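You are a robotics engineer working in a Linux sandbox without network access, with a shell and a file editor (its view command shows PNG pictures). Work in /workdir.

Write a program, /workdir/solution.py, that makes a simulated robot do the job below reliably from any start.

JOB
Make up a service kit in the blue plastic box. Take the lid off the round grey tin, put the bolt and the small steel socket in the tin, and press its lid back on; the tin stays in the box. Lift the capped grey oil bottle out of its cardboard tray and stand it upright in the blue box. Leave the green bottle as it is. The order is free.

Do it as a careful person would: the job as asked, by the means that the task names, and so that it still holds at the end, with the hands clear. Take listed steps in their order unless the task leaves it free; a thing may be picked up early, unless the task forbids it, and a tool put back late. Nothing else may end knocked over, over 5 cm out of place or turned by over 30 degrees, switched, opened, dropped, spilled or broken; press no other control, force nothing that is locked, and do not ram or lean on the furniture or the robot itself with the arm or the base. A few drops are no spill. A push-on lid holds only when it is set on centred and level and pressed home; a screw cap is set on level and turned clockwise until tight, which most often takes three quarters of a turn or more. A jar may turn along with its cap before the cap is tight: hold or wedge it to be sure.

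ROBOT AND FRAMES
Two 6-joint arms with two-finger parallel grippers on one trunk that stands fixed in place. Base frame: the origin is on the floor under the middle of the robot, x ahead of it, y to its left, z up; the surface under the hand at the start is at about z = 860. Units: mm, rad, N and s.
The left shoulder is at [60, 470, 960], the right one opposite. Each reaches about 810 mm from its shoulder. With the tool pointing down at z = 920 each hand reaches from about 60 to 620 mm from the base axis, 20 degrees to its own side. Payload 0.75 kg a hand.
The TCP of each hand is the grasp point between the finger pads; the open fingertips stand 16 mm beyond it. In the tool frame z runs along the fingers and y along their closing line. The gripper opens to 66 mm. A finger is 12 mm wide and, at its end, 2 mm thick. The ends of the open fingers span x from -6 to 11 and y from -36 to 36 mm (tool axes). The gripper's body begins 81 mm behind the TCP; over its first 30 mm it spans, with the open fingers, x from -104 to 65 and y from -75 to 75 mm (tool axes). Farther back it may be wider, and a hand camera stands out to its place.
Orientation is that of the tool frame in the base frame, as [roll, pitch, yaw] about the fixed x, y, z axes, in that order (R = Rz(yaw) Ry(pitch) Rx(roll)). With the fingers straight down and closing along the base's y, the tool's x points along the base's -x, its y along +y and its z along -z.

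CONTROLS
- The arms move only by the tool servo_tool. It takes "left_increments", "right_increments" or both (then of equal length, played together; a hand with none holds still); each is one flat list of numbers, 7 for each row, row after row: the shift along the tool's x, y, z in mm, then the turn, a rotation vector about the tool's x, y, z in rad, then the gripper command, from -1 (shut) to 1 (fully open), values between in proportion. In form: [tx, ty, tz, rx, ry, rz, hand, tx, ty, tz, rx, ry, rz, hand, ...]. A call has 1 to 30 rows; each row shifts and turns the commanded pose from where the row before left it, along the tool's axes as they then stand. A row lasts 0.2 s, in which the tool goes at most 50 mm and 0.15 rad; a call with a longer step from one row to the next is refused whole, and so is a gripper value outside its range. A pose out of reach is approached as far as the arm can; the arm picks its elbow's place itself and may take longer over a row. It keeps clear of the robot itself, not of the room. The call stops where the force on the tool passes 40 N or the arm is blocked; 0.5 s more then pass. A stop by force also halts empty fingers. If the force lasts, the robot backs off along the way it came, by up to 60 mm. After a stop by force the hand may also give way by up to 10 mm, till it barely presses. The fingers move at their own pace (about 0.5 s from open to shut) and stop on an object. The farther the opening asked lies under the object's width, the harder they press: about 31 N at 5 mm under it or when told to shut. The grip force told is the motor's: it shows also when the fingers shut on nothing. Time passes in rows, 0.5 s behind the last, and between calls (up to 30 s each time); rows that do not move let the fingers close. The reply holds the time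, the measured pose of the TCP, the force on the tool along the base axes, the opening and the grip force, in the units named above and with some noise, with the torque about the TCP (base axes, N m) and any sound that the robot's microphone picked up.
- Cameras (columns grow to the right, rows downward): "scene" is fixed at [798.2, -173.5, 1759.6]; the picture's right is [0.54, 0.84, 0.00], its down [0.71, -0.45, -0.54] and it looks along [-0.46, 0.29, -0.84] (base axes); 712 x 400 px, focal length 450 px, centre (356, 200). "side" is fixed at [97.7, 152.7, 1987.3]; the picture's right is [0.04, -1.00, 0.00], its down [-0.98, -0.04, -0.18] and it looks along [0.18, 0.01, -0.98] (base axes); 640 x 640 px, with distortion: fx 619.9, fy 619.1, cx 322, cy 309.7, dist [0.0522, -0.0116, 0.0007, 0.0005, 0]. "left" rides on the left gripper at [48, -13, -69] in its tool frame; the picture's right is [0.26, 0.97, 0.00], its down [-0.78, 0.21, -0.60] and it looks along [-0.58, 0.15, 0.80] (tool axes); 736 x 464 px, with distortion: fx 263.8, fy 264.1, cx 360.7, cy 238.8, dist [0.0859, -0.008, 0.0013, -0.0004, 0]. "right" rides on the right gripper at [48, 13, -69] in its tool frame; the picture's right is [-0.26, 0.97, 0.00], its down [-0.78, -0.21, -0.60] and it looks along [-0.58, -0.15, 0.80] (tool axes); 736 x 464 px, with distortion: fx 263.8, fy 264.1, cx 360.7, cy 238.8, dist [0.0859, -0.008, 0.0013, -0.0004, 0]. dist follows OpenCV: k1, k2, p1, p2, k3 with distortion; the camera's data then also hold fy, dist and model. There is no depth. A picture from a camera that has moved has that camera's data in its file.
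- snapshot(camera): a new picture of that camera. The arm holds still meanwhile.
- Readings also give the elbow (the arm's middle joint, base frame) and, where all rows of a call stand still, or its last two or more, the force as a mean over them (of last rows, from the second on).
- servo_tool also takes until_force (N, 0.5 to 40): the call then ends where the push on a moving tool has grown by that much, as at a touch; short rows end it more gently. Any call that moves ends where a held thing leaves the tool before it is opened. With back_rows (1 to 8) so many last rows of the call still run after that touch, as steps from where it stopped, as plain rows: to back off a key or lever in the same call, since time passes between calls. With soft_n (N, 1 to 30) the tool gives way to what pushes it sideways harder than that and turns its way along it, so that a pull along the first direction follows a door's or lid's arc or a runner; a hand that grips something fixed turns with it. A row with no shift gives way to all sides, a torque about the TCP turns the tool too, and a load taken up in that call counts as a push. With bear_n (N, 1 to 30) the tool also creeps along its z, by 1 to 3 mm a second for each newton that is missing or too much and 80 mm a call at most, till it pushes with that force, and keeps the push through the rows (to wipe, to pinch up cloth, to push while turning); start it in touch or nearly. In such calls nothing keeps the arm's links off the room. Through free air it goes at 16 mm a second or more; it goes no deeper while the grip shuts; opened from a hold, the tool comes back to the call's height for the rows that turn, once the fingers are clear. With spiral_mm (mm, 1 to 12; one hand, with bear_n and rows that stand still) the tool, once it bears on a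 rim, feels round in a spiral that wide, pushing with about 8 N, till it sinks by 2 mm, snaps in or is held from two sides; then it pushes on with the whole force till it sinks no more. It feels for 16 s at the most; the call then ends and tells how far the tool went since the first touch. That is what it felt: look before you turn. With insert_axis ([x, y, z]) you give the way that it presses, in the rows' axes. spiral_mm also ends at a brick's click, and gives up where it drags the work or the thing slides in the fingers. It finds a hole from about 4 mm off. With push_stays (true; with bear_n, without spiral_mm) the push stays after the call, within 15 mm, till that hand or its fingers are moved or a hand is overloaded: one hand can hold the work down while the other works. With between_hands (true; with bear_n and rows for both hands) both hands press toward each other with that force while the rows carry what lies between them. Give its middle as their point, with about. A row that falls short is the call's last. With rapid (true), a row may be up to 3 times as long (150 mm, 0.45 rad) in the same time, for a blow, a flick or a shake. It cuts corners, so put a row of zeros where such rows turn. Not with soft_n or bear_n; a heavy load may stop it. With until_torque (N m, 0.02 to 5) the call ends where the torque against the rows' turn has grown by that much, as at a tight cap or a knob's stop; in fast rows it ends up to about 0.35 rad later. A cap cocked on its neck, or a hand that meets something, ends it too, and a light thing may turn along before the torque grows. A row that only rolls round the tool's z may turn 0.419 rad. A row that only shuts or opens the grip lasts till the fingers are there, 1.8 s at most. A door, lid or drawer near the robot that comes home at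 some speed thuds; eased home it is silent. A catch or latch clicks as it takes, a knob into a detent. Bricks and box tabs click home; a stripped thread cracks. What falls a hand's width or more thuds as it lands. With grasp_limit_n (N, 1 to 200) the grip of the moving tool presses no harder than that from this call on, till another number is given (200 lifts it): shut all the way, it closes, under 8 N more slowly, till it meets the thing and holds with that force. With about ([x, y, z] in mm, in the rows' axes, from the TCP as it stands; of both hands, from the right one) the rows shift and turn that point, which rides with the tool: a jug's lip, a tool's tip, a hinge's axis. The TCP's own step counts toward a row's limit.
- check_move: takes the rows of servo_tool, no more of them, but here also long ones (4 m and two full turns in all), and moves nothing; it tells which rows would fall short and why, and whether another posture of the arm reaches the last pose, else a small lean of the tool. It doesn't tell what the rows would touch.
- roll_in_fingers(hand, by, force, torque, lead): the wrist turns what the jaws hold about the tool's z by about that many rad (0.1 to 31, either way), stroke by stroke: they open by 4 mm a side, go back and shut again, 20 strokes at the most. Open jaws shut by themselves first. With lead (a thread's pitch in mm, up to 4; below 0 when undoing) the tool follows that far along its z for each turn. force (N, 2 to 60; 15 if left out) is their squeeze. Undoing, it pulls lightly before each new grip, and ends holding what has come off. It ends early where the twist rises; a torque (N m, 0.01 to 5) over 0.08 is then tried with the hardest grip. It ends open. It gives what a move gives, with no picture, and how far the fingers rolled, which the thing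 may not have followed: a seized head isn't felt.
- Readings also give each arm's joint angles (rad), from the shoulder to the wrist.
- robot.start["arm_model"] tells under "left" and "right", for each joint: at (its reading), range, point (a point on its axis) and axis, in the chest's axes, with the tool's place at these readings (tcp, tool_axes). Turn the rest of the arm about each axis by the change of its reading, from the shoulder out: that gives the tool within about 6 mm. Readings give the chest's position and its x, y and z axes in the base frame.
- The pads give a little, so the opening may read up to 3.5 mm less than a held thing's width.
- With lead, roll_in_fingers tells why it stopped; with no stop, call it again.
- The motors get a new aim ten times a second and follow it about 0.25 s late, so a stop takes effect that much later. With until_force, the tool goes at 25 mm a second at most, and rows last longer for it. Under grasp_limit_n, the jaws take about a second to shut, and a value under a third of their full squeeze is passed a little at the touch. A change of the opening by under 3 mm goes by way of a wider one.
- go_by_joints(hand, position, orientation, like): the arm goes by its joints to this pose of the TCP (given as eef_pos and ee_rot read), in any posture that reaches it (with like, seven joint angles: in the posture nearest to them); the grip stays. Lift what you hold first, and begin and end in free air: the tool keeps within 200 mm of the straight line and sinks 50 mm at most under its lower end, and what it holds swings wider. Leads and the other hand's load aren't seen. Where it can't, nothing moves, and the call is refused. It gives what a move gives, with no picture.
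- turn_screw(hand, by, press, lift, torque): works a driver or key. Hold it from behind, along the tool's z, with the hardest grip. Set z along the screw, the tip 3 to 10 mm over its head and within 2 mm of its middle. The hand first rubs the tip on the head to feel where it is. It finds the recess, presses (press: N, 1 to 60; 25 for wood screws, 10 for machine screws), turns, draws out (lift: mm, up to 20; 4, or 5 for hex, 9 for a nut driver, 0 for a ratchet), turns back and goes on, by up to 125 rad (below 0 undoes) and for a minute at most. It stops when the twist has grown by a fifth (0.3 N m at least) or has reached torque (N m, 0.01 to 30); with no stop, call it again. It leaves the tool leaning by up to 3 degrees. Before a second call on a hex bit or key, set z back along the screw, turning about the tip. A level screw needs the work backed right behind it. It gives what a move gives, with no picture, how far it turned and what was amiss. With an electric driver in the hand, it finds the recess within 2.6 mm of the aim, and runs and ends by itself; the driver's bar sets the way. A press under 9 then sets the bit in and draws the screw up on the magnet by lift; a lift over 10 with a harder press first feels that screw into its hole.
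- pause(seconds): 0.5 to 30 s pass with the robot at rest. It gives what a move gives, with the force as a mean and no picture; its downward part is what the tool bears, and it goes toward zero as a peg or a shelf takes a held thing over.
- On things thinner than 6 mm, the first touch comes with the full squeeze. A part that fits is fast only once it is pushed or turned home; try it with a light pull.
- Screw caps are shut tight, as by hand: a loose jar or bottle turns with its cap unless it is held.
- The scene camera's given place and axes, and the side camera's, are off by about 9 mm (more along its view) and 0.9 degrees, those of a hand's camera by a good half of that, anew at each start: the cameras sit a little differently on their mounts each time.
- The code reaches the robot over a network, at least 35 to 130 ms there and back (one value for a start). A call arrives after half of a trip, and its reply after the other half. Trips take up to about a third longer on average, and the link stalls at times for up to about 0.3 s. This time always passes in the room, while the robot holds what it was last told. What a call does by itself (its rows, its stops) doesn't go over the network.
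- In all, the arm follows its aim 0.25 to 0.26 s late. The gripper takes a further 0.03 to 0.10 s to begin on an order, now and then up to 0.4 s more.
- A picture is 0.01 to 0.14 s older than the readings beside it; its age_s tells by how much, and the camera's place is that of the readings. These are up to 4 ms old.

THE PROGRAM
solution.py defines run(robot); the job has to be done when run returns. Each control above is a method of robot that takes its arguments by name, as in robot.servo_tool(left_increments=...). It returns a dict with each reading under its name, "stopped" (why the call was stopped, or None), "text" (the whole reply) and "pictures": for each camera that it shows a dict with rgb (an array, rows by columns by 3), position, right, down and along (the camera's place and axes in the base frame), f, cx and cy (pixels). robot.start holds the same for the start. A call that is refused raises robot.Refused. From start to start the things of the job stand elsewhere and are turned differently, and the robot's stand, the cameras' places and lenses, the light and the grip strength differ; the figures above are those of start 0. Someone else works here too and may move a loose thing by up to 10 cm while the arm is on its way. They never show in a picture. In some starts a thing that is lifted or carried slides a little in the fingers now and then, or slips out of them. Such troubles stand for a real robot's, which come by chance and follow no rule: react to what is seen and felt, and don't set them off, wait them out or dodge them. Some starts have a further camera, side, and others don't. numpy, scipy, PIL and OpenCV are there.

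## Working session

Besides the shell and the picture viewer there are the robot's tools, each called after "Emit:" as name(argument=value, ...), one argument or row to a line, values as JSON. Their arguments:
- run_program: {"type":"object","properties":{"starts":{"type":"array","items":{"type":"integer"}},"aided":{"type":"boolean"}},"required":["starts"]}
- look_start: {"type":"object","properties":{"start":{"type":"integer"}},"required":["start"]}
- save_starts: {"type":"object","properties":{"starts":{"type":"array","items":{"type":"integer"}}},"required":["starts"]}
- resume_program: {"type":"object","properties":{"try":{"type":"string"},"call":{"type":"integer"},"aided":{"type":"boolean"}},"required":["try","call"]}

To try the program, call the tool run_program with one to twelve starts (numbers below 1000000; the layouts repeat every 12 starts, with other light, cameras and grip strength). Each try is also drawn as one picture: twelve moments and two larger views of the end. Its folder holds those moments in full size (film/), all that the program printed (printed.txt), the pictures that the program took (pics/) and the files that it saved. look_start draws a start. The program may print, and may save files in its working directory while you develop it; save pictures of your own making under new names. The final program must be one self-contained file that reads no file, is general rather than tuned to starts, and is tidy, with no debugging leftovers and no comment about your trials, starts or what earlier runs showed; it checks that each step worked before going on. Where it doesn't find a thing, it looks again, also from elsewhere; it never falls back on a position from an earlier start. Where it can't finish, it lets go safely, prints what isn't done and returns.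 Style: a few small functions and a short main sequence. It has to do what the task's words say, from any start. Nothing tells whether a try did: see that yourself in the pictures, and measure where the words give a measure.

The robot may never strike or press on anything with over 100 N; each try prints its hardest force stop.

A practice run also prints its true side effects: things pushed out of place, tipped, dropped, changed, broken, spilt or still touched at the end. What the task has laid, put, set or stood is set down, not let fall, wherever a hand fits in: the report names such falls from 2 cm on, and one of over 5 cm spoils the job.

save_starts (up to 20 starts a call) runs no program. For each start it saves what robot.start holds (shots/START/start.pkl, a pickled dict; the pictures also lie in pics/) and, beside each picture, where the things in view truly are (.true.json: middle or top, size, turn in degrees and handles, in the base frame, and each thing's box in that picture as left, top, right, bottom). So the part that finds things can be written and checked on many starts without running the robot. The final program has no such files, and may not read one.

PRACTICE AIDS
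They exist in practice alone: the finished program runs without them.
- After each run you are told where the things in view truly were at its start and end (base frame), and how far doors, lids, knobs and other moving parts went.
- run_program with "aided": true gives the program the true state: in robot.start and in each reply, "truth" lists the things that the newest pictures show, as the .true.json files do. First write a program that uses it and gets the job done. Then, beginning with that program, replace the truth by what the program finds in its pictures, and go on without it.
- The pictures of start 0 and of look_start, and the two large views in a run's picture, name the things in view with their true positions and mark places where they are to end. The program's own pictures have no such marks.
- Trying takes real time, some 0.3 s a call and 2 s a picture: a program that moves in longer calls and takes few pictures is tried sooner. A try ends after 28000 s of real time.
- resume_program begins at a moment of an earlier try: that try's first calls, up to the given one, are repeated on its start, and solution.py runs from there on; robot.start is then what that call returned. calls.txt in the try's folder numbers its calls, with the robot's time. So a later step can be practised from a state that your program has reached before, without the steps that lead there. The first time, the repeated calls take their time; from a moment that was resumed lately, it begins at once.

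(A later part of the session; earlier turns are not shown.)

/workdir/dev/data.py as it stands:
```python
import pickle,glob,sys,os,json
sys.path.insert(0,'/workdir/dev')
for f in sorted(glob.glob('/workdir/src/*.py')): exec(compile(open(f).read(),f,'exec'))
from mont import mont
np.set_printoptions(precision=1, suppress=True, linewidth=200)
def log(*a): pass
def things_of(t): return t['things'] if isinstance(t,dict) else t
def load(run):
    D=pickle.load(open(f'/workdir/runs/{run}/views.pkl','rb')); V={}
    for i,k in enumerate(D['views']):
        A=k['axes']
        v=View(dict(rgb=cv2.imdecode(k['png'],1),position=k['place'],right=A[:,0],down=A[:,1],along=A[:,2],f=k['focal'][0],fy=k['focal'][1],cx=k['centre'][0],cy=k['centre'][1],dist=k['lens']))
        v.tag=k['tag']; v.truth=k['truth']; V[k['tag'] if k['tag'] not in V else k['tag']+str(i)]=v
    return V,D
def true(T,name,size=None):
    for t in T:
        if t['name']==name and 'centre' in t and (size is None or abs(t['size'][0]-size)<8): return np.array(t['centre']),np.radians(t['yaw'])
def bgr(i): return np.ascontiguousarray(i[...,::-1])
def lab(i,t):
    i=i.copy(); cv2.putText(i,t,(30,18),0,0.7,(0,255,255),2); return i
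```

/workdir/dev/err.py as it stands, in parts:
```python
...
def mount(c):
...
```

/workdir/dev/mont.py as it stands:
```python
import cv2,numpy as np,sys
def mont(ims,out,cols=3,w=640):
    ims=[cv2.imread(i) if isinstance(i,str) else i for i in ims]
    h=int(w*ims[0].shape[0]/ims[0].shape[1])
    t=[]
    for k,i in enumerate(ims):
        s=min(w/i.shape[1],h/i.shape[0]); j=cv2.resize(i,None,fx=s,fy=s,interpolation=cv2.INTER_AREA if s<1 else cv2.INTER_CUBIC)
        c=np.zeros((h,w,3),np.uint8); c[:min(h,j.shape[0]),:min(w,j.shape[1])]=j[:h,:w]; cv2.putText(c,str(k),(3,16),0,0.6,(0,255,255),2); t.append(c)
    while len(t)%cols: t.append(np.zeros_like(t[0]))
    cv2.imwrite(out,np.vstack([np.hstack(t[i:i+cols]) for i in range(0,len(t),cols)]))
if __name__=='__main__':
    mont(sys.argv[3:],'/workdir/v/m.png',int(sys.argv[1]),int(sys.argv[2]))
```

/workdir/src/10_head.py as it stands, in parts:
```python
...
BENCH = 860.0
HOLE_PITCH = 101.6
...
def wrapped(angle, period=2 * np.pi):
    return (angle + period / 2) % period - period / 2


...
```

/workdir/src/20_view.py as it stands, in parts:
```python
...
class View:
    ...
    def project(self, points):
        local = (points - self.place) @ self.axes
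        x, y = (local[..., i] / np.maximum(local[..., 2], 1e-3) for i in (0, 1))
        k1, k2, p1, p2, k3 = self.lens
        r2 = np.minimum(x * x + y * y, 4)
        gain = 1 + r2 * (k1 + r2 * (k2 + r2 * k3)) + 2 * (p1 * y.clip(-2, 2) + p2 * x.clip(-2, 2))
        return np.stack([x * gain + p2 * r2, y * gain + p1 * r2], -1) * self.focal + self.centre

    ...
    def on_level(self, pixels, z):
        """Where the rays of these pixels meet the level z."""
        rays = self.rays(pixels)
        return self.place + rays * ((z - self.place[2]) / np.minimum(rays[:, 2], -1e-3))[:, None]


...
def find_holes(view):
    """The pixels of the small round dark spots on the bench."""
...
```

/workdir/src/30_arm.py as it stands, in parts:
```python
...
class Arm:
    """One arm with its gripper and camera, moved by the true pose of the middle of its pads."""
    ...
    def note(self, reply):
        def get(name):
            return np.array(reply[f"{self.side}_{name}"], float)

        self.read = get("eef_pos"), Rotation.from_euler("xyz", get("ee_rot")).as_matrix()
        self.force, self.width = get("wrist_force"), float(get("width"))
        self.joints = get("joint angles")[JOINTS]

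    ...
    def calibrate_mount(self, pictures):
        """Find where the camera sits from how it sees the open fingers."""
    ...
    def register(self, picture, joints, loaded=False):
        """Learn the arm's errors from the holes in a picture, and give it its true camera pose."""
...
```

Emit:
run_program(
  starts=[12,13,14,15,16,17,6,19,20,9,10,23],
  aided=true,
)

```text
start 12: the program ran to its end; ended at 57 s after 42 calls; force stops 0; side effects: none; picture: runs/010_start12/film.png
truly, at the start (base frame, mm): bolt tin middle [450.0, -130.0, 899.0], turned -90.0 degrees; bolt middle [275.0, -54.0, 869.0], turned -31.0 degrees; socket middle [259.0, 136.0, 874.0], turned -120.0 degrees; slideway oil bottle middle [443.0, 230.0, 974.0], turned -92.0 degrees; box top [450.0, -70.0, 864.0], turned -90.0 degrees; coolant bottle middle [464.0, 490.0, 974.0], turned -131.0 degrees; lid middle [450.0, -130.0, 942.0], turned -90.0 degrees; lid middle [443.0, 230.0, 1078.0], turned -92.0 degrees; parts box middle [450.0, -70.0, 897.0], turned -90.0 degrees; inspection card middle [595.0, -190.0, 860.0], turned -86.0 degrees; spare cardboard tray middle [430.0, 340.0, 886.0], turned 0.0 degrees; tarnished aluminium block middle [330.0, -500.0, 870.0], turned -90.0 degrees; sanding block middle [640.0, -50.0, 875.0], turned -5.0 degrees; aluminium block middle [450.0, -500.0, 870.0], turned -90.0 degrees
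truly, at the end (base frame, mm): bolt tin middle [450.0, -130.0, 899.0], turned -90.0 degrees; bolt middle [275.0, -54.0, 869.0], turned -31.0 degrees; socket middle [259.0, 136.0, 874.0], turned -120.0 degrees; slideway oil bottle middle [443.0, 230.0, 974.0], turned -92.0 degrees; box top [450.0, -70.0, 864.0], turned -90.0 degrees; coolant bottle middle [464.0, 490.0, 974.0], turned -131.0 degrees; lid middle [443.0, 230.0, 1078.0], turned -92.0 degrees; lid middle [464.0, 490.0, 1078.0], turned -131.0 degrees; spare cardboard tray middle [430.0, 340.0, 886.0], turned 0.0 degrees; tarnished aluminium block middle [330.0, -500.0, 870.0], turned -90.0 degrees; aluminium block middle [597.0, 335.0, 908.0], turned -90.0 degrees; aluminium block middle [597.0, 334.0, 889.0], turned -90.0 degrees; aluminium block middle [597.0, 335.0, 870.0], turned -90.0 degrees; aluminium block middle [597.0, 436.0, 908.0], turned -90.0 degrees; aluminium block middle [654.0, 335.0, 908.0], turned -90.0 degrees; aluminium block middle [450.0, -500.0, 870.0], turned -90.0 degrees
truly, parts that move: bench scale tare button slides from 0 (shut) to 2 (open) mm: -0 at the start, -0 to -0 on the way, -0 at the end

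start 13: the program ran to its end; ended at 58 s after 43 calls; force stops 0; side effects: none; picture: runs/010_start13/film.png
truly, at the start (base frame, mm): bolt tin middle [450.0, -130.0, 899.0], turned -90.0 degrees; bolt middle [238.0, 106.0, 869.0], turned -40.0 degrees; socket middle [284.0, 189.0, 874.0], turned 162.0 degrees; slideway oil bottle middle [469.0, 192.0, 974.0], turned 110.0 degrees; box top [450.0, -70.0, 864.0], turned -90.0 degrees; coolant bottle middle [473.0, 486.0, 974.0], turned -110.0 degrees; lid middle [469.0, 192.0, 1078.0], turned 110.0 degrees; lid middle [450.0, -130.0, 942.0], turned -90.0 degrees; parts box middle [450.0, -70.0, 897.0], turned -90.0 degrees; spare cardboard tray middle [430.0, 340.0, 886.0], turned 0.0 degrees; inspection card middle [595.0, -190.0, 860.0], turned -86.0 degrees; sanding block middle [640.0, -50.0, 875.0], turned -5.0 degrees; lid middle [473.0, 486.0, 1078.0], turned -110.0 degrees
truly, at the end (base frame, mm): bolt tin middle [450.0, -130.0, 899.0], turned -90.0 degrees; bolt middle [238.0, 106.0, 869.0], turned -40.0 degrees; socket middle [284.0, 189.0, 874.0], turned 162.0 degrees; slideway oil bottle middle [469.0, 192.0, 974.0], turned 110.0 degrees; box top [450.0, -70.0, 864.0], turned -90.0 degrees; coolant bottle middle [473.0, 486.0, 974.0], turned -110.0 degrees; lid middle [469.0, 192.0, 1078.0], turned 110.0 degrees; lid middle [473.0, 486.0, 1078.0], turned -110.0 degrees; spare cardboard tray middle [430.0, 340.0, 886.0], turned 0.0 degrees; tarnished aluminium block middle [330.0, -500.0, 870.0], turned -90.0 degrees; aluminium block middle [597.0, 335.0, 908.0], turned -90.0 degrees; aluminium block middle [597.0, 334.0, 889.0], turned -90.0 degrees; aluminium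 block middle [597.0, 335.0, 870.0], turned -90.0 degrees; aluminium block middle [654.0, 335.0, 908.0], turned -90.0 degrees; aluminium block middle [450.0, -500.0, 870.0], turned -90.0 degrees; aluminium block middle [654.0, 335.0, 889.0], turned -90.0 degrees
truly, parts that move: bench scale tare button slides from 0 (shut) to 2 (open) mm: -0 at the start, -0 to -0 on the way, -0 at the end

start 14: the program ran to its end; ended at 58 s after 42 calls; force stops 0; side effects: none; picture: runs/010_start14/film.png
truly, at the start (base frame, mm): bolt tin middle [450.0, -180.0, 899.0], turned -90.0 degrees; bolt middle [240.0, -39.0, 869.0], turned 136.0 degrees; socket middle [272.0, 84.0, 874.0], turned -7.0 degrees; slideway oil bottle middle [482.0, 224.0, 974.0], turned -68.0 degrees; box top [450.0, -120.0, 864.0], turned -90.0 degrees; coolant bottle middle [473.0, 383.0, 974.0], turned -41.0 degrees; lid middle [482.0, 224.0, 1078.0], turned -68.0 degrees; lid middle [450.0, -180.0, 942.0], turned -90.0 degrees; parts box middle [450.0, -120.0, 897.0], turned -90.0 degrees; spare cardboard tray middle [430.0, 290.0, 886.0], turned 0.0 degrees; lid middle [473.0, 383.0, 1078.0], turned -42.0 degrees; aluminium block middle [597.0, 285.0, 908.0], turned -90.0 degrees; aluminium block middle [597.0, 284.0, 889.0], turned -90.0 degrees
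truly, at the end (base frame, mm): bolt tin middle [450.0, -180.0, 899.0], turned -90.0 degrees; bolt middle [240.0, -39.0, 869.0], turned 136.0 degrees; socket middle [272.0, 84.0, 874.0], turned -7.0 degrees; slideway oil bottle middle [482.0, 224.0, 974.0], turned -68.0 degrees; box top [450.0, -120.0, 864.0], turned -90.0 degrees; coolant bottle middle [473.0, 383.0, 974.0], turned -41.0 degrees; lid middle [482.0, 224.0, 1078.0], turned -68.0 degrees; lid middle [473.0, 383.0, 1078.0], turned -42.0 degrees; spare cardboard tray middle [430.0, 290.0, 886.0], turned 0.0 degrees; aluminium block middle [597.0, 285.0, 908.0], turned -90.0 degrees; aluminium block middle [597.0, 284.0, 889.0], turned -90.0 degrees; tarnished aluminium block middle [330.0, -550.0, 870.0], turned -90.0 degrees; aluminium block middle [597.0, 285.0, 870.0], turned -90.0 degrees; aluminium block middle [597.0, 386.0, 908.0], turned -90.0 degrees; aluminium block middle [654.0, 285.0, 908.0], turned -90.0 degrees; aluminium block middle [597.0, 385.0, 889.0], turned -90.0 degrees
truly, parts that move: bench scale tare button slides from 0 (shut) to 2 (open) mm: -0 at the start, -0 to -0 on the way, -0 at the end

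start 15: the program ran to its end; ended at 62 s after 43 calls; force stops 0; side effects: none; picture: runs/010_start15/film.png
truly, at the start (base frame, mm): bolt tin middle [450.0, -180.0, 899.0], turned -90.0 degrees; bolt middle [254.0, 43.0, 869.0], turned 81.0 degrees; socket middle [249.0, 155.0, 874.0], turned 84.0 degrees; slideway oil bottle middle [434.0, 207.0, 974.0], turned 41.0 degrees; box top [450.0, -120.0, 864.0], turned -90.0 degrees; coolant bottle middle [465.0, 408.0, 974.0], turned -51.0 degrees; lid middle [434.0, 207.0, 1078.0], turned 41.0 degrees; lid middle [450.0, -180.0, 942.0], turned -90.0 degrees; parts box middle [450.0, -120.0, 897.0], turned -90.0 degrees; spare cardboard tray middle [430.0, 290.0, 886.0], turned 0.0 degrees; lid middle [465.0, 408.0, 1078.0], turned -51.0 degrees; inspection card middle [595.0, -240.0, 860.0], turned -86.0 degrees; sanding block middle [640.0, -100.0, 875.0], turned -5.0 degrees; aluminium block middle [597.0, 285.0, 908.0], turned -90.0 degrees; aluminium block middle [597.0, 284.0, 889.0], turned -90.0 degrees; tarnished aluminium block middle [330.0, -550.0, 870.0], turned -90.0 degrees
truly, at the end (base frame, mm): bolt tin middle [450.0, -180.0, 899.0], turned -90.0 degrees; bolt middle [254.0, 43.0, 869.0], turned 81.0 degrees; socket middle [249.0, 155.0, 874.0], turned 84.0 degrees; slideway oil bottle middle [434.0, 207.0, 974.0], turned 41.0 degrees; box top [450.0, -120.0, 864.0], turned -90.0 degrees; coolant bottle middle [465.0, 408.0, 974.0], turned -51.0 degrees; lid middle [434.0, 207.0, 1078.0], turned 41.0 degrees; lid middle [465.0, 408.0, 1078.0], turned -51.0 degrees; spare cardboard tray middle [430.0, 290.0, 886.0], turned 0.0 degrees; aluminium block middle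 [597.0, 285.0, 908.0], turned -90.0 degrees; tarnished aluminium block middle [330.0, -550.0, 870.0], turned -90.0 degrees; aluminium block middle [597.0, 284.0, 889.0], turned -90.0 degrees; aluminium block middle [597.0, 285.0, 870.0], turned -90.0 degrees; aluminium block middle [597.0, 385.0, 908.0], turned -90.0 degrees; lid middle [450.0, -180.0, 942.0], turned -90.0 degrees; aluminium block middle [655.0, 284.0, 908.0], turned -90.0 degrees
truly, parts that move: bench scale tare button slides from 0 (shut) to 2 (open) mm: -0 at the start, -0 to -0 on the way, -0 at the end

start 16: the program ran to its end; ended at 60 s after 43 calls; force stops 0; side effects: none; picture: runs/010_start16/film.png
truly, at the start (base frame, mm): bolt tin middle [450.0, -130.0, 899.0], turned -90.0 degrees; bolt middle [281.0, 27.0, 869.0], turned -82.0 degrees; socket middle [246.0, 145.0, 874.0], turned 17.0 degrees; slideway oil bottle middle [450.0, 170.0, 974.0], turned -173.0 degrees; box top [450.0, -70.0, 864.0], turned -90.0 degrees; coolant bottle middle [436.0, 299.0, 974.0], turned 89.0 degrees; lid middle [450.0, 170.0, 1078.0], turned -173.0 degrees; lid middle [450.0, -130.0, 942.0], turned -90.0 degrees; lid middle [436.0, 299.0, 1078.0], turned 89.0 degrees; parts box middle [450.0, -70.0, 897.0], turned -90.0 degrees; inspection card middle [595.0, -190.0, 860.0], turned -86.0 degrees; spare cardboard tray middle [430.0, 340.0, 886.0], turned 0.0 degrees; tarnished aluminium block middle [330.0, -500.0, 870.0], turned -90.0 degrees; sanding block middle [640.0, -50.0, 875.0], turned -5.0 degrees; aluminium block middle [450.0, -500.0, 870.0], turned -90.0 degrees
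truly, at the end (base frame, mm): bolt tin middle [450.0, -130.0, 899.0], turned -90.0 degrees; bolt middle [281.0, 27.0, 869.0], turned -82.0 degrees; socket middle [246.0, 145.0, 874.0], turned 17.0 degrees; slideway oil bottle middle [450.0, 170.0, 974.0], turned -173.0 degrees; box top [450.0, -70.0, 864.0], turned -90.0 degrees; coolant bottle middle [436.0, 299.0, 974.0], turned 89.0 degrees; lid middle [450.0, 170.0, 1078.0], turned -173.0 degrees; lid middle [436.0, 299.0, 1078.0], turned 89.0 degrees; spare cardboard tray middle [430.0, 340.0, 886.0], turned 0.0 degrees; tarnished aluminium block middle [330.0, -500.0, 870.0], turned -90.0 degrees; aluminium block middle [597.0, 335.0, 908.0], turned -90.0 degrees; aluminium block middle [597.0, 334.0, 889.0], turned -90.0 degrees; aluminium block middle [597.0, 335.0, 870.0], turned -90.0 degrees; aluminium block middle [450.0, -500.0, 870.0], turned -90.0 degrees; aluminium block middle [655.0, 334.0, 908.0], turned -90.0 degrees; parts box middle [450.0, -70.0, 897.0], turned -90.0 degrees
truly, parts that move: bench scale tare button slides from 0 (shut) to 2 (open) mm: -0 at the start, -0 to -0 on the way, -0 at the end

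start 17: the program ran to its end; ended at 57 s after 41 calls; force stops 0; side effects: none; picture: runs/010_start17/film.png
truly, at the start (base frame, mm): bolt tin middle [446.0, -178.0, 899.0], turned -88.0 degrees; bolt middle [237.0, 56.0, 869.0], turned -38.0 degrees; socket middle [406.0, 128.0, 874.0], turned 146.0 degrees; slideway oil bottle middle [400.0, 240.0, 974.0], turned -43.0 degrees; box top [444.0, -118.0, 864.0], turned -88.0 degrees; coolant bottle middle [392.0, 549.0, 974.0], turned -113.0 degrees; lid middle [400.0, 240.0, 1078.0], turned -43.0 degrees; lid middle [446.0, -178.0, 942.0], turned -88.0 degrees; parts box middle [444.0, -118.0, 897.0], turned -88.0 degrees; spare cardboard tray middle [430.0, 390.0, 886.0], turned 0.0 degrees; tarnished aluminium block middle [330.0, -450.0, 870.0], turned -90.0 degrees; inspection card middle [595.0, -140.0, 860.0], turned -86.0 degrees; lid middle [392.0, 549.0, 1078.0], turned -113.0 degrees; aluminium block middle [450.0, -450.0, 870.0], turned -90.0 degrees
truly, at the end (base frame, mm): bolt tin middle [446.0, -178.0, 899.0], turned -88.0 degrees; bolt middle [237.0, 56.0, 869.0], turned -38.0 degrees; socket middle [406.0, 128.0, 874.0], turned 146.0 degrees; slideway oil bottle middle [400.0, 240.0, 974.0], turned -43.0 degrees; box top [444.0, -118.0, 864.0], turned -88.0 degrees; coolant bottle middle [392.0, 549.0, 974.0], turned -113.0 degrees; lid middle [400.0, 240.0, 1078.0], turned -43.0 degrees; tarnished aluminium block middle [330.0, -450.0, 870.0], turned -90.0 degrees; lid middle [392.0, 549.0, 1078.0], turned -113.0 degrees; spare cardboard tray middle [430.0, 390.0, 886.0], turned 0.0 degrees; aluminium block middle [450.0, -450.0, 870.0], turned -90.0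 degrees; lid middle [446.0, -178.0, 942.0], turned -88.0 degrees; aluminium block middle [597.0, 385.0, 908.0], turned -90.0 degrees; aluminium block middle [597.0, 384.0, 889.0], turned -90.0 degrees; aluminium block middle [597.0, 385.0, 870.0], turned -90.0 degrees; aluminium block middle [655.0, 384.0, 908.0], turned -90.0 degrees
truly, parts that move: degreaser bottle trigger turns from 0 (shut) to 20 (open) degrees: -0 at the start, -0 to -0 on the way, -0 at the end

start 6: the program ran to its end; ended at 59 s after 42 calls; force stops 0; side effects: none; picture: runs/010_start6/film.png
truly, at the start (base frame, mm): bolt tin middle [445.0, -151.0, 899.0], turned -87.0 degrees; bolt middle [263.0, -27.0, 869.0], turned -120.0 degrees; socket middle [284.0, 44.0, 874.0], turned -17.0 degrees; slideway oil bottle middle [456.0, 252.0, 974.0], turned -20.0 degrees; box top [442.0, -91.0, 864.0], turned -87.0 degrees; coolant bottle middle [466.0, 479.0, 974.0], turned -106.0 degrees; lid middle [445.0, -151.0, 942.0], turned -87.0 degrees; lid middle [456.0, 252.0, 1078.0], turned -20.0 degrees; parts box middle [442.0, -91.0, 897.0], turned -87.0 degrees; inspection card middle [595.0, -190.0, 860.0], turned -86.0 degrees; spare cardboard tray middle [430.0, 340.0, 886.0], turned 0.0 degrees; tarnished aluminium block middle [330.0, -500.0, 870.0], turned -90.0 degrees; aluminium block middle [450.0, -500.0, 870.0], turned -90.0 degrees; sanding block middle [640.0, -50.0, 875.0], turned -5.0 degrees
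truly, at the end (base frame, mm): bolt tin middle [445.0, -151.0, 899.0], turned -87.0 degrees; bolt middle [263.0, -27.0, 869.0], turned -120.0 degrees; socket middle [284.0, 44.0, 874.0], turned -17.0 degrees; slideway oil bottle middle [456.0, 252.0, 974.0], turned -20.0 degrees; box top [442.0, -91.0, 864.0], turned -87.0 degrees; coolant bottle middle [466.0, 479.0, 974.0], turned -106.0 degrees; lid middle [456.0, 252.0, 1078.0], turned -20.0 degrees; lid middle [466.0, 479.0, 1078.0], turned -106.0 degrees; spare cardboard tray middle [430.0, 340.0, 886.0], turned 0.0 degrees; tarnished aluminium block middle [330.0, -500.0, 870.0], turned -90.0 degrees; aluminium block middle [597.0, 335.0, 908.0], turned -90.0 degrees; aluminium block middle [597.0, 334.0, 889.0], turned -90.0 degrees; aluminium block middle [597.0, 335.0, 870.0], turned -90.0 degrees; aluminium block middle [597.0, 436.0, 908.0], turned -90.0 degrees; aluminium block middle [654.0, 335.0, 908.0], turned -90.0 degrees; aluminium block middle [597.0, 435.0, 889.0], turned -90.0 degrees

start 19: the program ran to its end; ended at 62 s after 43 calls; force stops 0; side effects: none; picture: runs/010_start19/film.png
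truly, at the start (base frame, mm): bolt tin middle [459.0, -44.0, 899.0], turned 101.0 degrees; bolt middle [279.0, 56.0, 869.0], turned 101.0 degrees; socket middle [275.0, 145.0, 874.0], turned -90.0 degrees; slideway oil bottle middle [463.0, 242.0, 974.0], turned -44.0 degrees; box top [470.0, -103.0, 864.0], turned 101.0 degrees; coolant bottle middle [505.0, 410.0, 974.0], turned 163.0 degrees; lid middle [463.0, 242.0, 1078.0], turned -44.0 degrees; lid middle [459.0, -44.0, 942.0], turned 101.0 degrees; parts box middle [470.0, -103.0, 897.0], turned 101.0 degrees; lid middle [505.0, 410.0, 1078.0], turned 163.0 degrees; spare cardboard tray middle [480.0, 390.0, 886.0], turned 0.0 degrees
truly, at the end (base frame, mm): bolt tin middle [459.0, -44.0, 899.0], turned 101.0 degrees; bolt middle [334.0, 0.0, 869.0], turned 84.0 degrees; socket middle [275.0, 145.0, 874.0], turned -90.0 degrees; slideway oil bottle middle [463.0, 242.0, 974.0], turned -44.0 degrees; box top [470.0, -103.0, 864.0], turned 101.0 degrees; coolant bottle middle [505.0, 410.0, 974.0], turned 163.0 degrees; lid middle [463.0, 242.0, 1078.0], turned -44.0 degrees; lid middle [505.0, 410.0, 1078.0], turned 163.0 degrees; spare cardboard tray middle [480.0, 390.0, 886.0], turned 0.0 degrees; tarnished aluminium block middle [380.0, -450.0, 870.0], turned -90.0 degrees; aluminium block middle [647.0, 385.0, 908.0], turned -90.0 degrees; aluminium block middle [647.0, 384.0, 889.0], turned -90.0 degrees; lid middle [459.0, -44.0, 942.0], turned 101.0 degrees; aluminium block middle [647.0, 385.0, 870.0], turned -90.0 degrees; aluminium block middle [500.0, -450.0, 870.0], turned -90.0 degrees; aluminium block middle [705.0, 384.0, 908.0], turned -90.0 degrees
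truly, parts that move: bench scale tare button slides from 0 (shut) to 2 (open) mm: -0 at the start, -0 to -0 on the way, -0 at the end

start 20: the program ran to its end; ended at 57 s after 40 calls; force stops 0; side effects: none; picture: runs/010_start20/film.png
truly, at the start (base frame, mm): bolt tin middle [450.0, -130.0, 899.0], turned -90.0 degrees; bolt middle [300.0, -129.0, 869.0], turned 101.0 degrees; socket middle [265.0, 152.0, 874.0], turned -155.0 degrees; slideway oil bottle middle [401.0, 284.0, 974.0], turned 122.0 degrees; box top [450.0, -70.0, 864.0], turned -90.0 degrees; coolant bottle middle [436.0, 449.0, 974.0], turned -96.0 degrees; lid middle [401.0, 284.0, 1078.0], turned 122.0 degrees; lid middle [450.0, -130.0, 942.0], turned -90.0 degrees; parts box middle [450.0, -70.0, 897.0], turned -90.0 degrees; spare cardboard tray middle [430.0, 340.0, 886.0], turned 0.0 degrees; lid middle [436.0, 449.0, 1078.0], turned -96.0 degrees; inspection card middle [595.0, -190.0, 860.0], turned -86.0 degrees; tarnished aluminium block middle [330.0, -500.0, 870.0], turned -90.0 degrees; sanding block middle [640.0, -50.0, 875.0], turned -5.0 degrees; aluminium block middle [450.0, -500.0, 870.0], turned -90.0 degrees
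truly, at the end (base frame, mm): bolt tin middle [450.0, -130.0, 899.0], turned -90.0 degrees; bolt middle [300.0, -129.0, 869.0], turned 101.0 degrees; socket middle [265.0, 152.0, 874.0], turned -155.0 degrees; slideway oil bottle middle [401.0, 284.0, 974.0], turned 122.0 degrees; box top [450.0, -70.0, 864.0], turned -90.0 degrees; coolant bottle middle [436.0, 449.0, 974.0], turned -96.0 degrees; lid middle [401.0, 284.0, 1078.0], turned 122.0 degrees; lid middle [436.0, 449.0, 1078.0], turned -96.0 degrees; spare cardboard tray middle [430.0, 340.0, 886.0], turned 0.0 degrees; tarnished aluminium block middle [330.0, -500.0, 870.0], turned -90.0 degrees; aluminium block middle [597.0, 335.0, 908.0], turned -90.0 degrees; aluminium block middle [597.0, 334.0, 889.0], turned -90.0 degrees; aluminium block middle [450.0, -500.0, 870.0], turned -90.0 degrees; aluminium block middle [597.0, 435.0, 908.0], turned -90.0 degrees; aluminium block middle [597.0, 335.0, 870.0], turned -90.0 degrees; aluminium block middle [597.0, 435.0, 889.0], turned -90.0 degrees
truly, parts that move: bench scale tare button slides from 0 (shut) to 2 (open) mm: -0 at the start, -0 to -0 on the way, -0 at the end

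start 9: the program ran to its end; ended at 56 s after 41 calls; force stops 0; side effects: none; picture: runs/010_start9/film.png
truly, at the start (base frame, mm): bolt tin middle [450.0, -130.0, 899.0], turned -90.0 degrees; bolt middle [241.0, -3.0, 869.0], turned -121.0 degrees; socket middle [280.0, -68.0, 874.0], turned 166.0 degrees; slideway oil bottle middle [444.0, 250.0, 974.0], turned -143.0 degrees; box top [450.0, -70.0, 864.0], turned -90.0 degrees; coolant bottle middle [421.0, 365.0, 974.0], turned 178.0 degrees; lid middle [444.0, 250.0, 1078.0], turned -143.0 degrees; lid middle [450.0, -130.0, 942.0], turned -90.0 degrees; parts box middle [450.0, -70.0, 897.0], turned -90.0 degrees; lid middle [421.0, 365.0, 1078.0], turned 178.0 degrees; spare cardboard tray middle [430.0, 340.0, 886.0], turned 0.0 degrees; inspection card middle [595.0, -190.0, 860.0], turned -86.0 degrees; tarnished aluminium block middle [330.0, -500.0, 870.0], turned -90.0 degrees; aluminium block middle [450.0, -500.0, 870.0], turned -90.0 degrees; sanding block middle [640.0, -50.0, 875.0], turned -5.0 degrees
truly, at the end (base frame, mm): bolt tin middle [450.0, -130.0, 899.0], turned -90.0 degrees; bolt middle [241.0, -3.0, 869.0], turned -121.0 degrees; socket middle [280.0, -68.0, 874.0], turned 166.0 degrees; slideway oil bottle middle [444.0, 250.0, 974.0], turned -143.0 degrees; box top [450.0, -70.0, 864.0], turned -90.0 degrees; coolant bottle middle [421.0, 365.0, 974.0], turned 178.0 degrees; lid middle [444.0, 250.0, 1078.0], turned -143.0 degrees; lid middle [421.0, 365.0, 1078.0], turned 178.0 degrees; spare cardboard tray middle [430.0, 340.0, 886.0], turned 0.0 degrees; aluminium block middle [597.0, 335.0, 908.0], turned -90.0 degrees; tarnished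 aluminium block middle [330.0, -500.0, 870.0], turned -90.0 degrees; aluminium block middle [597.0, 334.0, 889.0], turned -90.0 degrees; aluminium block middle [597.0, 335.0, 870.0], turned -90.0 degrees; aluminium block middle [597.0, 436.0, 908.0], turned -90.0 degrees; aluminium block middle [654.0, 335.0, 908.0], turned -90.0 degrees; aluminium block middle [597.0, 435.0, 889.0], turned -90.0 degrees
truly, parts that move: bench scale tare button slides from 0 (shut) to 2 (open) mm: -0 at the start, -0 to -0 on the way, -0 at the end

start 10: the program ran to its end; ended at 54 s after 37 calls; force stops 0; side effects: none; picture: runs/010_start10/film.png
truly, at the start (base frame, mm): bolt tin middle [500.0, -130.0, 899.0], turned -90.0 degrees; bolt middle [323.0, -111.0, 869.0], turned 142.0 degrees; socket middle [356.0, -52.0, 874.0], turned 153.0 degrees; slideway oil bottle middle [500.0, 194.0, 974.0], turned -97.0 degrees; box top [500.0, -70.0, 864.0], turned -90.0 degrees; coolant bottle middle [461.0, 379.0, 974.0], turned 52.0 degrees; lid middle [500.0, 194.0, 1078.0], turned -97.0 degrees; lid middle [500.0, -130.0, 942.0], turned -90.0 degrees; parts box middle [500.0, -70.0, 897.0], turned -90.0 degrees; lid middle [461.0, 379.0, 1078.0], turned 52.0 degrees; tarnished aluminium block middle [380.0, -500.0, 870.0], turned -90.0 degrees; inspection card middle [645.0, -190.0, 860.0], turned -86.0 degrees; spare cardboard tray middle [480.0, 340.0, 886.0], turned 0.0 degrees
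truly, at the end (base frame, mm): bolt tin middle [500.0, -130.0, 899.0], turned -90.0 degrees; bolt middle [323.0, -111.0, 869.0], turned 142.0 degrees; socket middle [356.0, -52.0, 874.0], turned 153.0 degrees; slideway oil bottle middle [500.0, 194.0, 974.0], turned -97.0 degrees; box top [500.0, -70.0, 864.0], turned -90.0 degrees; coolant bottle middle [461.0, 379.0, 974.0], turned 52.0 degrees; lid middle [500.0, 194.0, 1078.0], turned -97.0 degrees; lid middle [461.0, 379.0, 1078.0], turned 52.0 degrees; spare cardboard tray middle [480.0, 340.0, 886.0], turned 0.0 degrees; aluminium block middle [647.0, 335.0, 908.0], turned -90.0 degrees; aluminium block middle [647.0, 334.0, 889.0], turned -90.0 degrees; tarnished aluminium block middle [380.0, -500.0, 870.0], turned -90.0 degrees; aluminium block middle [647.0, 335.0, 870.0], turned -90.0 degrees; aluminium block middle [704.0, 335.0, 908.0], turned -90.0 degrees; aluminium block middle [704.0, 335.0, 889.0], turned -90.0 degrees; aluminium block middle [647.0, 436.0, 908.0], turned -90.0 degrees
truly, parts that move: bench scale tare button slides from 0 (shut) to 2 (open) mm: -0 at the start, -0 to -0 on the way, -0 at the end

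start 23: the program ran to its end; ended at 57 s after 40 calls; force stops 0; side effects: none; picture: runs/010_start23/film.png
truly, at the start (base frame, mm): bolt tin middle [450.0, -130.0, 899.0], turned -90.0 degrees; bolt middle [307.0, -130.0, 869.0], turned 104.0 degrees; socket middle [275.0, 25.0, 874.0], turned -179.0 degrees; slideway oil bottle middle [477.0, 179.0, 974.0], turned 101.0 degrees; box top [450.0, -70.0, 864.0], turned -90.0 degrees; coolant bottle middle [457.0, 364.0, 974.0], turned 169.0 degrees; lid middle [477.0, 179.0, 1078.0], turned 101.0 degrees; lid middle [450.0, -130.0, 942.0], turned -90.0 degrees; parts box middle [450.0, -70.0, 897.0], turned -90.0 degrees; lid middle [457.0, 364.0, 1078.0], turned 169.0 degrees; spare cardboard tray middle [430.0, 340.0, 886.0], turned 0.0 degrees; inspection card middle [595.0, -190.0, 860.0], turned -86.0 degrees; tarnished aluminium block middle [330.0, -500.0, 870.0], turned -90.0 degrees; sanding block middle [640.0, -50.0, 875.0], turned -5.0 degrees; aluminium block middle [450.0, -500.0, 870.0], turned -90.0 degrees
truly, at the end (base frame, mm): bolt tin middle [450.0, -130.0, 899.0], turned -90.0 degrees; bolt middle [307.0, -130.0, 869.0], turned 104.0 degrees; socket middle [236.0, -59.0, 874.0], turned 175.0 degrees; slideway oil bottle middle [477.0, 179.0, 974.0], turned 101.0 degrees; box top [450.0, -70.0, 864.0], turned -90.0 degrees; coolant bottle middle [457.0, 364.0, 974.0], turned 169.0 degrees; lid middle [477.0, 179.0, 1078.0], turned 101.0 degrees; lid middle [457.0, 364.0, 1078.0], turned 169.0 degrees; spare cardboard tray middle [430.0, 340.0, 886.0], turned 0.0 degrees; tarnished aluminium block middle [330.0, -500.0, 870.0], turned -90.0 degrees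; aluminium block middle [597.0, 335.0, 908.0], turned -90.0 degrees; aluminium block middle [597.0, 334.0, 889.0], turned -90.0 degrees; aluminium block middle [597.0, 335.0, 870.0], turned -90.0 degrees; aluminium block middle [655.0, 334.0, 908.0], turned -90.0 degrees; aluminium block middle [655.0, 334.0, 889.0], turned -90.0 degrees; aluminium block middle [450.0, -500.0, 870.0], turned -90.0 degrees
truly, parts that move: bench scale tare button slides from 0 (shut) to 2 (open) mm: -0 at the start, -0 to -0 on the way, -0 at the end
```

```bash
cd /workdir; cat >> dev/data.py <<'E'
def rec(run):
    R=[]; f=open(f'/workdir/runs/{run}/rec.pkl','rb')
    while True:
        try: name,k,tag,o=pickle.load(f)
        except Exception: break
        for p in (o.get('pictures') or {}).values(): p['rgb']=cv2.imdecode(p['rgb'],1)
        R.append((name,k,tag,o))
    return R
class Fake:
    def __init__(s,start): s.start=start
def truths(R):
    T={}
    for _,_,_,o in R:
        for t in things_of(o.get('truth') or []):
            if 'centre' in t: T[t['name']+('40' if t['name']=='lid' and max(t['size'])<60 else '')]=t
    return T
RUNS=['010_start%d'%s for s in (12,13,14,15,16,17,6,19,20,9,10,23)]
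E
cat > dev/c1.py <<'E'
from data import *
for run in RUNS:
    R=rec(run); S=R[0][3]; arms={s:Arm(Fake(S),s) for s in ('right','left')}
    out={s:[] for s in arms}
    for s,a in arms.items():
        a.grid=arms['right'].grid; a.calibrate_mount([S['pictures'][s]]); m1=a.mount[0]-a.stated_mount[0]
        pics=[S['pictures'][s]]+[o['pictures'][s] for n,k,t,o in R if n=='snapshot' and k['camera']==s][:4]
        if len(sys.argv)>1: a.calibrate_mount(pics)
        v=a.register(S['pictures'][s],a.joints); out[s]+=[m1,a.mount[0]-a.stated_mount[0]-m1,'%d/%d'%getattr(v,'holes',(0,0))]
    for n,k,tag,o in R[1:]:
        if n=='servo_tool':
            for a in arms.values(): a.note(o)
        elif k['camera'] in arms:
            a=arms[k['camera']]; v=a.register(o['pictures'][a.side],a.joints); out[a.side].append('%d/%d'%getattr(v,'holes',(0,0)))
    for s in arms: print(run[4:],s[0],*out[s],np.degrees(arms[s].errors[:6]),arms[s].errors[12:15])
E
cd dev; python3 c1.py 1
```

```text
start12 r [ 1.9 -1.4  1.4] [-0.3 -0.   0.1] 11/11 8/8 9/10 9/9 9/10 7/7 2/3 4/4 1/4 [ 0.6  0.1 -0.1 -2.3  0.5  2.6] [0.4 1.4 0.2]
start12 l [-1.3  0.7 -7.1] [-0.2  0.3  0.1] 14/14 9/9 5/7 4/4 4/5 6/6 5/5 5/6 0/1 [-1.7 -0.1 -0.4  6.1 -1.3  1.3] [ 0.8  0.4 -0.6]
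start13 r [-7.8  1.5  0.1] [-0.3  0.2  0.1] 13/13 10/10 11/11 15/15 13/14 9/9 8/8 [ 0.  -0.2  0.3 -0.1 -0.3  0.7] [ 0.8  0.6 -0.1]
start13 l [-2.9  0.5 -4.8] [-0.2  0.2  0.1] 14/14 9/9 5/6 3/4 5/5 6/6 4/4 5/5 3/3 4/4 0/0 [-0.8 -0.3  0.   2.7 -0.2 -2.4] [0.3 0.1 0.4]
start14 r [-6.9 -0.3 -0.9] [-0.  -0.2 -0. ] 10/10 5/5 9/11 13/13 11/11 7/7 4/4 4/4 4/4 [-1.2  0.1  0.6  4.   1.6 -4. ] [-0.2 -0.1  0.1]
start14 l [ 3.5 -0.8  2.2] [-0.1  0.2 -0.1] 10/10 7/7 5/5 3/3 3/4 4/4 4/5 2/2 0/0 [ 0.2  0.   0.6 -0.3  0.1 -1.9] [-0.4 -0.2 -0.2]
start15 r [-0.4  5.6 -1.3] [-0.3 -0.1 -0. ] 15/15 6/6 13/13 15/15 12/12 9/9 4/4 [ 0.3  0.1  0.1 -0.7  1.6  2.1] [1.4 0.2 0.1]
start15 l [-11.7   2.1   4.2] [-0.2 -0.   0.2] 7/7 5/5 4/4 2/2 3/4 5/5 4/4 1/1 1/1 3/3 0/0 [ 0.2  0.1  0.4 -0.5  0.5 -2.1] [ 0.2 -0.6  0.1]
start16 r [-1.9  3.3 -2.7] [-0.2 -0.6  0.1] 12/13 9/9 10/10 12/12 11/11 8/8 3/4 [-0.5 -0.2 -0.2  1.3 -1.3  0.8] [ 0.7 -0.3 -0.2]
start16 l [-8.5  3.2  4.7] [-0.   0.1  0.4] 11/12 11/12 5/6 3/3 7/8 8/8 5/6 7/7 7/7 5/5 0/0 [ 1.   0.3  0.1 -3.3 -1.6 -1. ] [ 0.  -0.6  0.5]
start17 r [ -3.   -3.5 -11.3] [ 0.1 -0.1  0.1] 10/10 11/11 10/10 13/13 9/9 9/9 6/6 [-0.1 -0.   0.5  0.2  0.4 -1.4] [0.7 1.  0.1]
start17 l [ 1.6  2.  -1.9] [-0.1  0.1 -0.2] 12/13 10/10 8/9 6/6 4/4 9/10 5/5 5/6 8/8 2/2 [-0.4  0.1 -0.1  1.1  2.7  0.3] [0.7 0.  1.7]
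start6 r [-5.4  0.5  5.8] [-0.4 -0.   0.1] 11/11 6/6 9/10 9/9 10/10 6/6 1/3 4/5 3/3 [ 1.2 -0.   0.  -3.6 -0.8  1.6] [ 0.3  0.5 -0.2]
start6 l [ 0.3 -0.1 -6.1] [ 0.   0.1 -0. ] 13/13 9/9 6/6 0/5 0/3 4/6 0/5 0/2 0/2 [-1.2  0.6  0.1  2.4 -2.4  1.9] [-0.2  0.5 -0.1]
start19 r [-8.3 -5.4  2.4] [-0.1  0.3  0.1] 7/7 5/5 7/7 9/9 8/8 6/6 3/3 [-0.6 -0.2  0.2  2.1  0.5  1.5] [ 0.2  0.4 -0.4]
start19 l [-4.1 -1.  -1.9] [ 0.2  0.1 -0. ] 9/9 9/9 7/8 5/5 6/8 7/7 7/7 4/5 5/5 1/1 0/0 [-0.3 -0.5  0.5  0.5  1.6  0.2] [ 0.3  0.7 -0.7]
start20 r [-4.5 -3.5  0.7] [-0.3 -0.1  0.1] 11/11 11/12 9/9 13/13 11/11 8/8 4/4 8/9 [ 0.1 -0.1 -0.4 -0.2 -0.2  0.2] [ 0.7  1.1 -0.3]
start20 l [-1.6 -2.7 -7.4] [-0.1 -0.   0.4] 13/14 8/8 6/6 4/4 3/3 5/6 4/4 3/3 0/0 [-0.3 -0.1 -0.3  1.1 -1.4 -0.8] [0.2 0.1 0.2]
start9 r [-10.7  -2.2   4.1] [-0.3  0.3  0.2] 10/10 7/7 9/11 11/11 9/9 6/7 2/4 5/5 3/5 5/5 2/3 [ 1.5 -0.1  0.1 -4.6  0.6 -1.6] [0.3 0.8 0.1]
start9 l [ 1.   1.3 -9.3] [-0.3  0.1  0. ] 12/12 10/11 5/6 3/3 4/5 5/5 0/2 [-0.6 -0.3 -1.1  3.1  0.8  1. ] [0.4 0.5 0.5]
start10 r [-7.   4.1  5.9] [ 0.  -0.4 -0.1] 13/13 7/7 8/8 11/11 12/12 8/8 0/4 4/5 5/5 [-0.2 -0.2  0.3  1.   0.9 -2.5] [0.7 0.5 0.2]
start10 l [-9.7 -0.4  3.3] [ 0.1 -0.1  0.2] 11/11 11/11 10/10 5/5 8/8 4/5 0/0 [ 0.7  0.4 -0.  -2.3  0.4  1.4] [0.6 0.4 0.7]
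start23 r [-6.5 -1.5  0.6] [-0.2 -0.   0.1] 13/13 12/12 9/9 13/13 12/12 9/10 6/6 8/11 [-0.4  0.2 -0.1  1.4  0.4  1. ] [1.2 1.1 0.6]
start23 l [ -0.9  -3.1 -10.3] [-0.1 -0.2  0.2] 12/13 8/8 5/5 5/5 4/4 8/8 5/5 4/4 0/0 [ 0.1  0.1 -0.3 -0.3  1.4  1.9] [ 0.8 -0.2  0.8]
```

```bash
cd /workdir; cat > dev/c2.py <<'E'
from data import *
run,s=sys.argv[1:3]
R=rec(run); S=R[0][3]; arms={s:Arm(Fake(S),s) for s in ('right','left')}
for q,a in arms.items():
    a.grid=arms['right'].grid; a.calibrate_mount([S['pictures'][q]]); a.register(S['pictures'][q],a.joints)
a=arms[s]; ims=[]
for n,k,tag,o in R[1:]:
    if n=='servo_tool': a.note(o)
    elif k['camera']==s:
        e0=a.errors.copy()
        v=a.register(o['pictures'][s],a.joints); h=find_holes(v); sp=v.on_level(h,BENCH)[:,:2] if len(h) else np.zeros((0,2))
        print(tag,'%d/%d'%getattr(v,'holes',(0,0)),o['pictures'][s]['age_s'],np.round(a.joints,2).tolist(),np.degrees(a.errors[:6]))
        if len(h):
            off=wrapped(sp-a.grid,HOLE_PITCH); px=v.project(np.c_[sp-off,np.full(len(h),BENCH)])-h
            print('    ',' '.join(f'{p[0]:.0f},{p[1]:.0f}:{d[0]:.1f},{d[1]:.1f}' for p,d in zip(sp,px)))
E
cd dev; python3 c2.py 010_start6 left;  python3 c2.py 010_start10 right; python3 c2.py 010_start9 right
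```

```text
ls1 9/9 0.123 [0.96, 0.32, 0.94, -0.03, 1.91, -0.38] [ 0.   1.5 -3.   2.1 -0.1  3.1]
     244,88:-0.1,-0.0 346,88:-0.1,-0.1 244,-14:0.1,0.2 447,88:-0.1,-0.1 650,189:0.1,-0.2 549,88:0.0,0.0 650,88:0.1,0.1 345,-115:0.2,0.3 344,-216:0.3,0.6
ls2 6/6 0.138 [0.96, -0.07, 1.45, 0.0, 1.87, 0.31] [-1.1  0.6 -0.6  2.2 -1.8  1.9]
     244,494:-0.0,-0.1 244,393:-0.0,0.1 244,291:0.1,0.1 244,189:0.1,-0.2 346,-319:-0.1,-0.1 650,189:0.2,0.1
ls3 0/5 0.119 [0.52, -0.28, 1.63, -0.03, 1.82, 0.58] [-1.1  0.6 -0.6  2.2 -1.8  1.9]
     243,294:-3.5,-0.5 243,396:-3.5,0.1 242,498:-4.0,0.1 649,295:-2.2,-0.0 752,295:-2.2,-0.4
lpark 0/3 0.12 [0.33, -0.55, 1.84, 0.07, 1.75, -0.79] [-1.1  0.6 -0.6  2.2 -1.8  1.9]
     241,396:-0.7,6.0 549,601:-7.9,4.3 241,295:0.1,4.1
lsocket0 4/6 0.132 [1.08, 0.39, 1.2, -0.04, 1.59, -0.06] [-1.2  0.6  0.1  2.4 -2.4  1.9]
     233,96:4.2,26.4 244,88:0.4,-0.1 345,87:0.7,-0.1 447,87:0.7,-0.0 649,188:2.1,0.1 344,-217:0.9,0.3
lsocket1 0/5 0.138 [1.08, 0.46, 1.27, -0.04, 1.43, -0.06] [-1.2  0.6  0.1  2.4 -2.4  1.9]
     209,32:21.2,117.8 344,87:3.4,0.5 445,86:3.6,0.6 343,-15:3.0,1.2 342,-218:3.3,0.9
lcap0 0/2 0.109 [0.52, -0.1, 1.39, -0.04, 1.59, -0.04] [-1.2  0.6  0.1  2.4 -2.4  1.9]
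     650,296:-2.6,0.5 752,295:-2.2,0.3
lcap1 0/2 0.121 [0.49, -0.4, 2.07, 0.06, 0.51, -0.15] [-1.2  0.6  0.1  2.4 -2.4  1.9]
     648,296:-5.8,2.1 751,296:-4.1,0.4
rs1 7/7 0.049 [0.98, 0.3, 0.97, -0.02, 1.86, -0.28] [ 0.  -0.2  0.3  1.   1.  -2.3]
     396,-207:0.1,-0.1 294,-105:-0.0,-0.1 294,-3:0.0,-0.1 700,-207:0.0,0.1 294,98:-0.2,0.1 395,98:-0.3,0.1 294,198:0.3,0.4
rs2 8/8 0.026 [1.0, -0.06, 1.44, 0.02, 1.83, 0.44] [-0.4 -0.4  0.7  0.9  0.8 -2.7]
     294,-512:-0.0,-0.1 294,-410:0.0,-0.1 294,-308:0.1,0.0 294,-207:-0.0,0.1 396,-410:0.1,0.1 294,-105:-0.2,-0.1 395,-207:-0.0,0.0 497,-410:0.1,0.2
rs3 11/11 0.027 [0.54, -0.32, 1.66, -0.0, 1.77, 0.68] [-0.3 -0.2  0.8  0.9  0.4 -2.6]
     294,-207:-0.3,0.1 294,-308:0.0,0.0 395,-105:-0.0,0.0 294,-410:0.0,0.0 395,-207:0.2,0.1 294,-511:-0.2,-0.1 395,-309:0.1,0.0 395,-410:0.1,-0.0 497,-309:0.0,-0.2 497,-410:-0.0,0.1 599,-308:-0.1,-0.0
rpark 12/12 0.032 [0.35, -0.59, 1.86, 0.09, 1.72, -0.68] [-0.3 -0.2  0.5  1.1  0.7 -2.6]
     294,-410:-0.0,0.0 396,-410:0.0,-0.2 294,-308:-0.1,-0.1 599,-512:0.3,0.0 497,-410:-0.1,0.0 396,-309:0.1,0.1 294,-207:-0.2,0.1 700,-511:-0.4,-0.2 598,-410:0.1,0.2 497,-309:0.2,0.0 395,-207:-0.2,0.4 294,-105:0.2,-0.2
rtin0 8/8 0.038 [0.68, 0.69, 0.49, -0.02, 1.95, 0.05] [-0.2 -0.2  0.3  1.1  0.9 -2.5]
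     497,-308:0.1,-0.2 599,-410:0.0,0.0 599,-308:0.0,-0.0 700,-410:-0.2,-0.1 700,-308:-0.1,0.1 802,-410:0.3,0.2 700,-106:0.2,0.2 701,98:-0.0,-0.1
rtin1 0/4 0.031 [0.66, 0.96, 0.23, -0.02, 1.95, 0.04] [-0.2 -0.2  0.3  1.1  0.9 -2.5]
     598,-307:-3.0,-0.4 698,-306:-2.9,1.3 697,-106:-0.5,2.0 696,93:1.2,2.9
rbolt0 4/5 0.031 [0.94, 0.23, 1.44, -0.02, 1.45, 0.04] [-0.2 -0.2  0.3  1.1  0.9 -2.5]
     284,-113:-1.8,21.3 294,-105:-0.1,-0.3 396,-207:0.1,-0.0 395,-105:-0.1,0.3 395,98:0.1,0.2
rsocket0 5/5 0.037 [0.96, 0.49, 1.05, -0.02, 1.59, 0.05] [-0.2 -0.2  0.3  1.   0.9 -2.5]
     396,-207:0.1,-0.1 294,-3:-0.1,-0.3 395,-105:-0.2,0.4 396,-4:0.2,0.1 395,98:-0.1,0.2
rs1 7/7 0.137 [0.93, 0.31, 0.94, 0.09, 1.87, -0.31] [ 1.8  0.2  0.2 -5.   0.4 -1.2]
     235,-109:-0.1,0.0 336,-109:0.0,-0.1 641,-211:0.0,-0.1 336,-8:0.1,0.1 743,-211:-0.0,-0.0 235,94:-0.0,-0.0 641,-110:0.1,0.3
rs2 9/11 0.129 [0.92, -0.04, 1.43, 0.12, 1.84, 0.37] [ 1.5 -0.1 -0.2 -5.   1.1 -1.6]
     235,-414:-0.1,-0.2 235,-313:0.1,0.1 235,-211:-0.0,-0.0 336,-414:0.1,0.1 235,-109:-0.2,0.1 336,-313:0.1,0.1 336,-211:-0.2,-0.1 438,-414:0.1,0.1 337,-8:0.3,-0.2 753,141:-17.8,-7.6 755,161:17.0,1.0
rs3 11/11 0.134 [0.48, -0.29, 1.64, 0.1, 1.78, 0.65] [ 1.6 -0.  -0.5 -4.8  1.3 -1.4]
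     235,-313:-0.1,-0.0 337,-109:-0.1,-0.2 235,-414:-0.0,0.1 336,-211:-0.1,0.0 235,-516:-0.0,0.0 336,-313:0.1,0.1 336,-414:0.1,-0.0 438,-313:0.3,-0.1 438,-414:0.0,0.1 539,-212:0.4,0.2 540,-313:0.5,-0.2
rpark 9/9 0.11 [0.28, -0.55, 1.84, 0.19, 1.72, -0.74] [ 1.6  0.1 -0.2 -4.7  0.8 -1.4]
     336,-414:0.1,-0.1 235,-313:-0.2,0.0 540,-516:-0.0,-0.1 438,-414:0.1,0.0 336,-313:-0.1,0.2 235,-211:-0.1,0.0 641,-516:-0.2,-0.1 540,-414:0.1,-0.0 337,-211:0.2,0.0
rtin0 6/7 0.108 [0.68, 0.47, 0.87, 0.08, 1.79, 0.01] [ 1.6  0.1 -0.1 -4.7  0.8 -1.4]
     540,-414:-0.3,-0.1 540,-312:-0.2,-0.1 641,-414:-0.4,-0.1 641,-313:0.2,0.0 743,-414:0.2,-0.0 641,-110:0.3,-0.1 758,-259:36.6,3.3
rtin1 2/4 0.109 [0.68, 0.64, 0.82, 0.08, 1.68, 0.01] [ 1.5  0.  -0.  -4.7  0.7 -1.5]
     540,-311:-3.8,-2.4 641,-311:-2.7,-0.8 641,-109:-0.4,0.1 641,94:0.0,0.0
rbolt0 5/5 0.125 [1.16, 0.45, 1.12, 0.08, 1.58, 0.01] [ 1.5 -0.1  0.1 -4.7  0.7 -1.5]
     336,-109:-0.3,0.1 336,-8:0.1,0.1 235,94:0.1,-0.0 337,95:-0.3,-0.5 235,195:0.1,0.2
rbolt1 3/5 0.136 [1.16, 0.52, 1.18, 0.09, 1.41, 0.0] [ 1.5 -0.1  0.2 -4.7  0.6 -1.5]
     336,-108:-4.7,-1.9 235,94:-0.0,-0.1 336,94:-0.4,-0.0 235,195:0.3,0.4 202,284:-31.6,15.2
rsocket0 5/5 0.129 [1.03, 0.3, 1.36, 0.08, 1.49, 0.0] [ 1.5 -0.1  0.1 -4.7  0.6 -1.5]
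     336,-211:0.1,-0.0 235,-109:0.1,-0.2 336,-110:0.1,0.3 336,-8:0.0,0.1 336,94:-0.1,-0.1
rsocket1 2/3 0.107 [1.02, 0.38, 1.42, 0.08, 1.32, 0.0] [ 1.5 -0.1  0.1 -4.7  0.6 -1.5]
     203,-47:-30.6,119.9 336,-8:-0.1,-0.1 336,93:0.3,0.4
```

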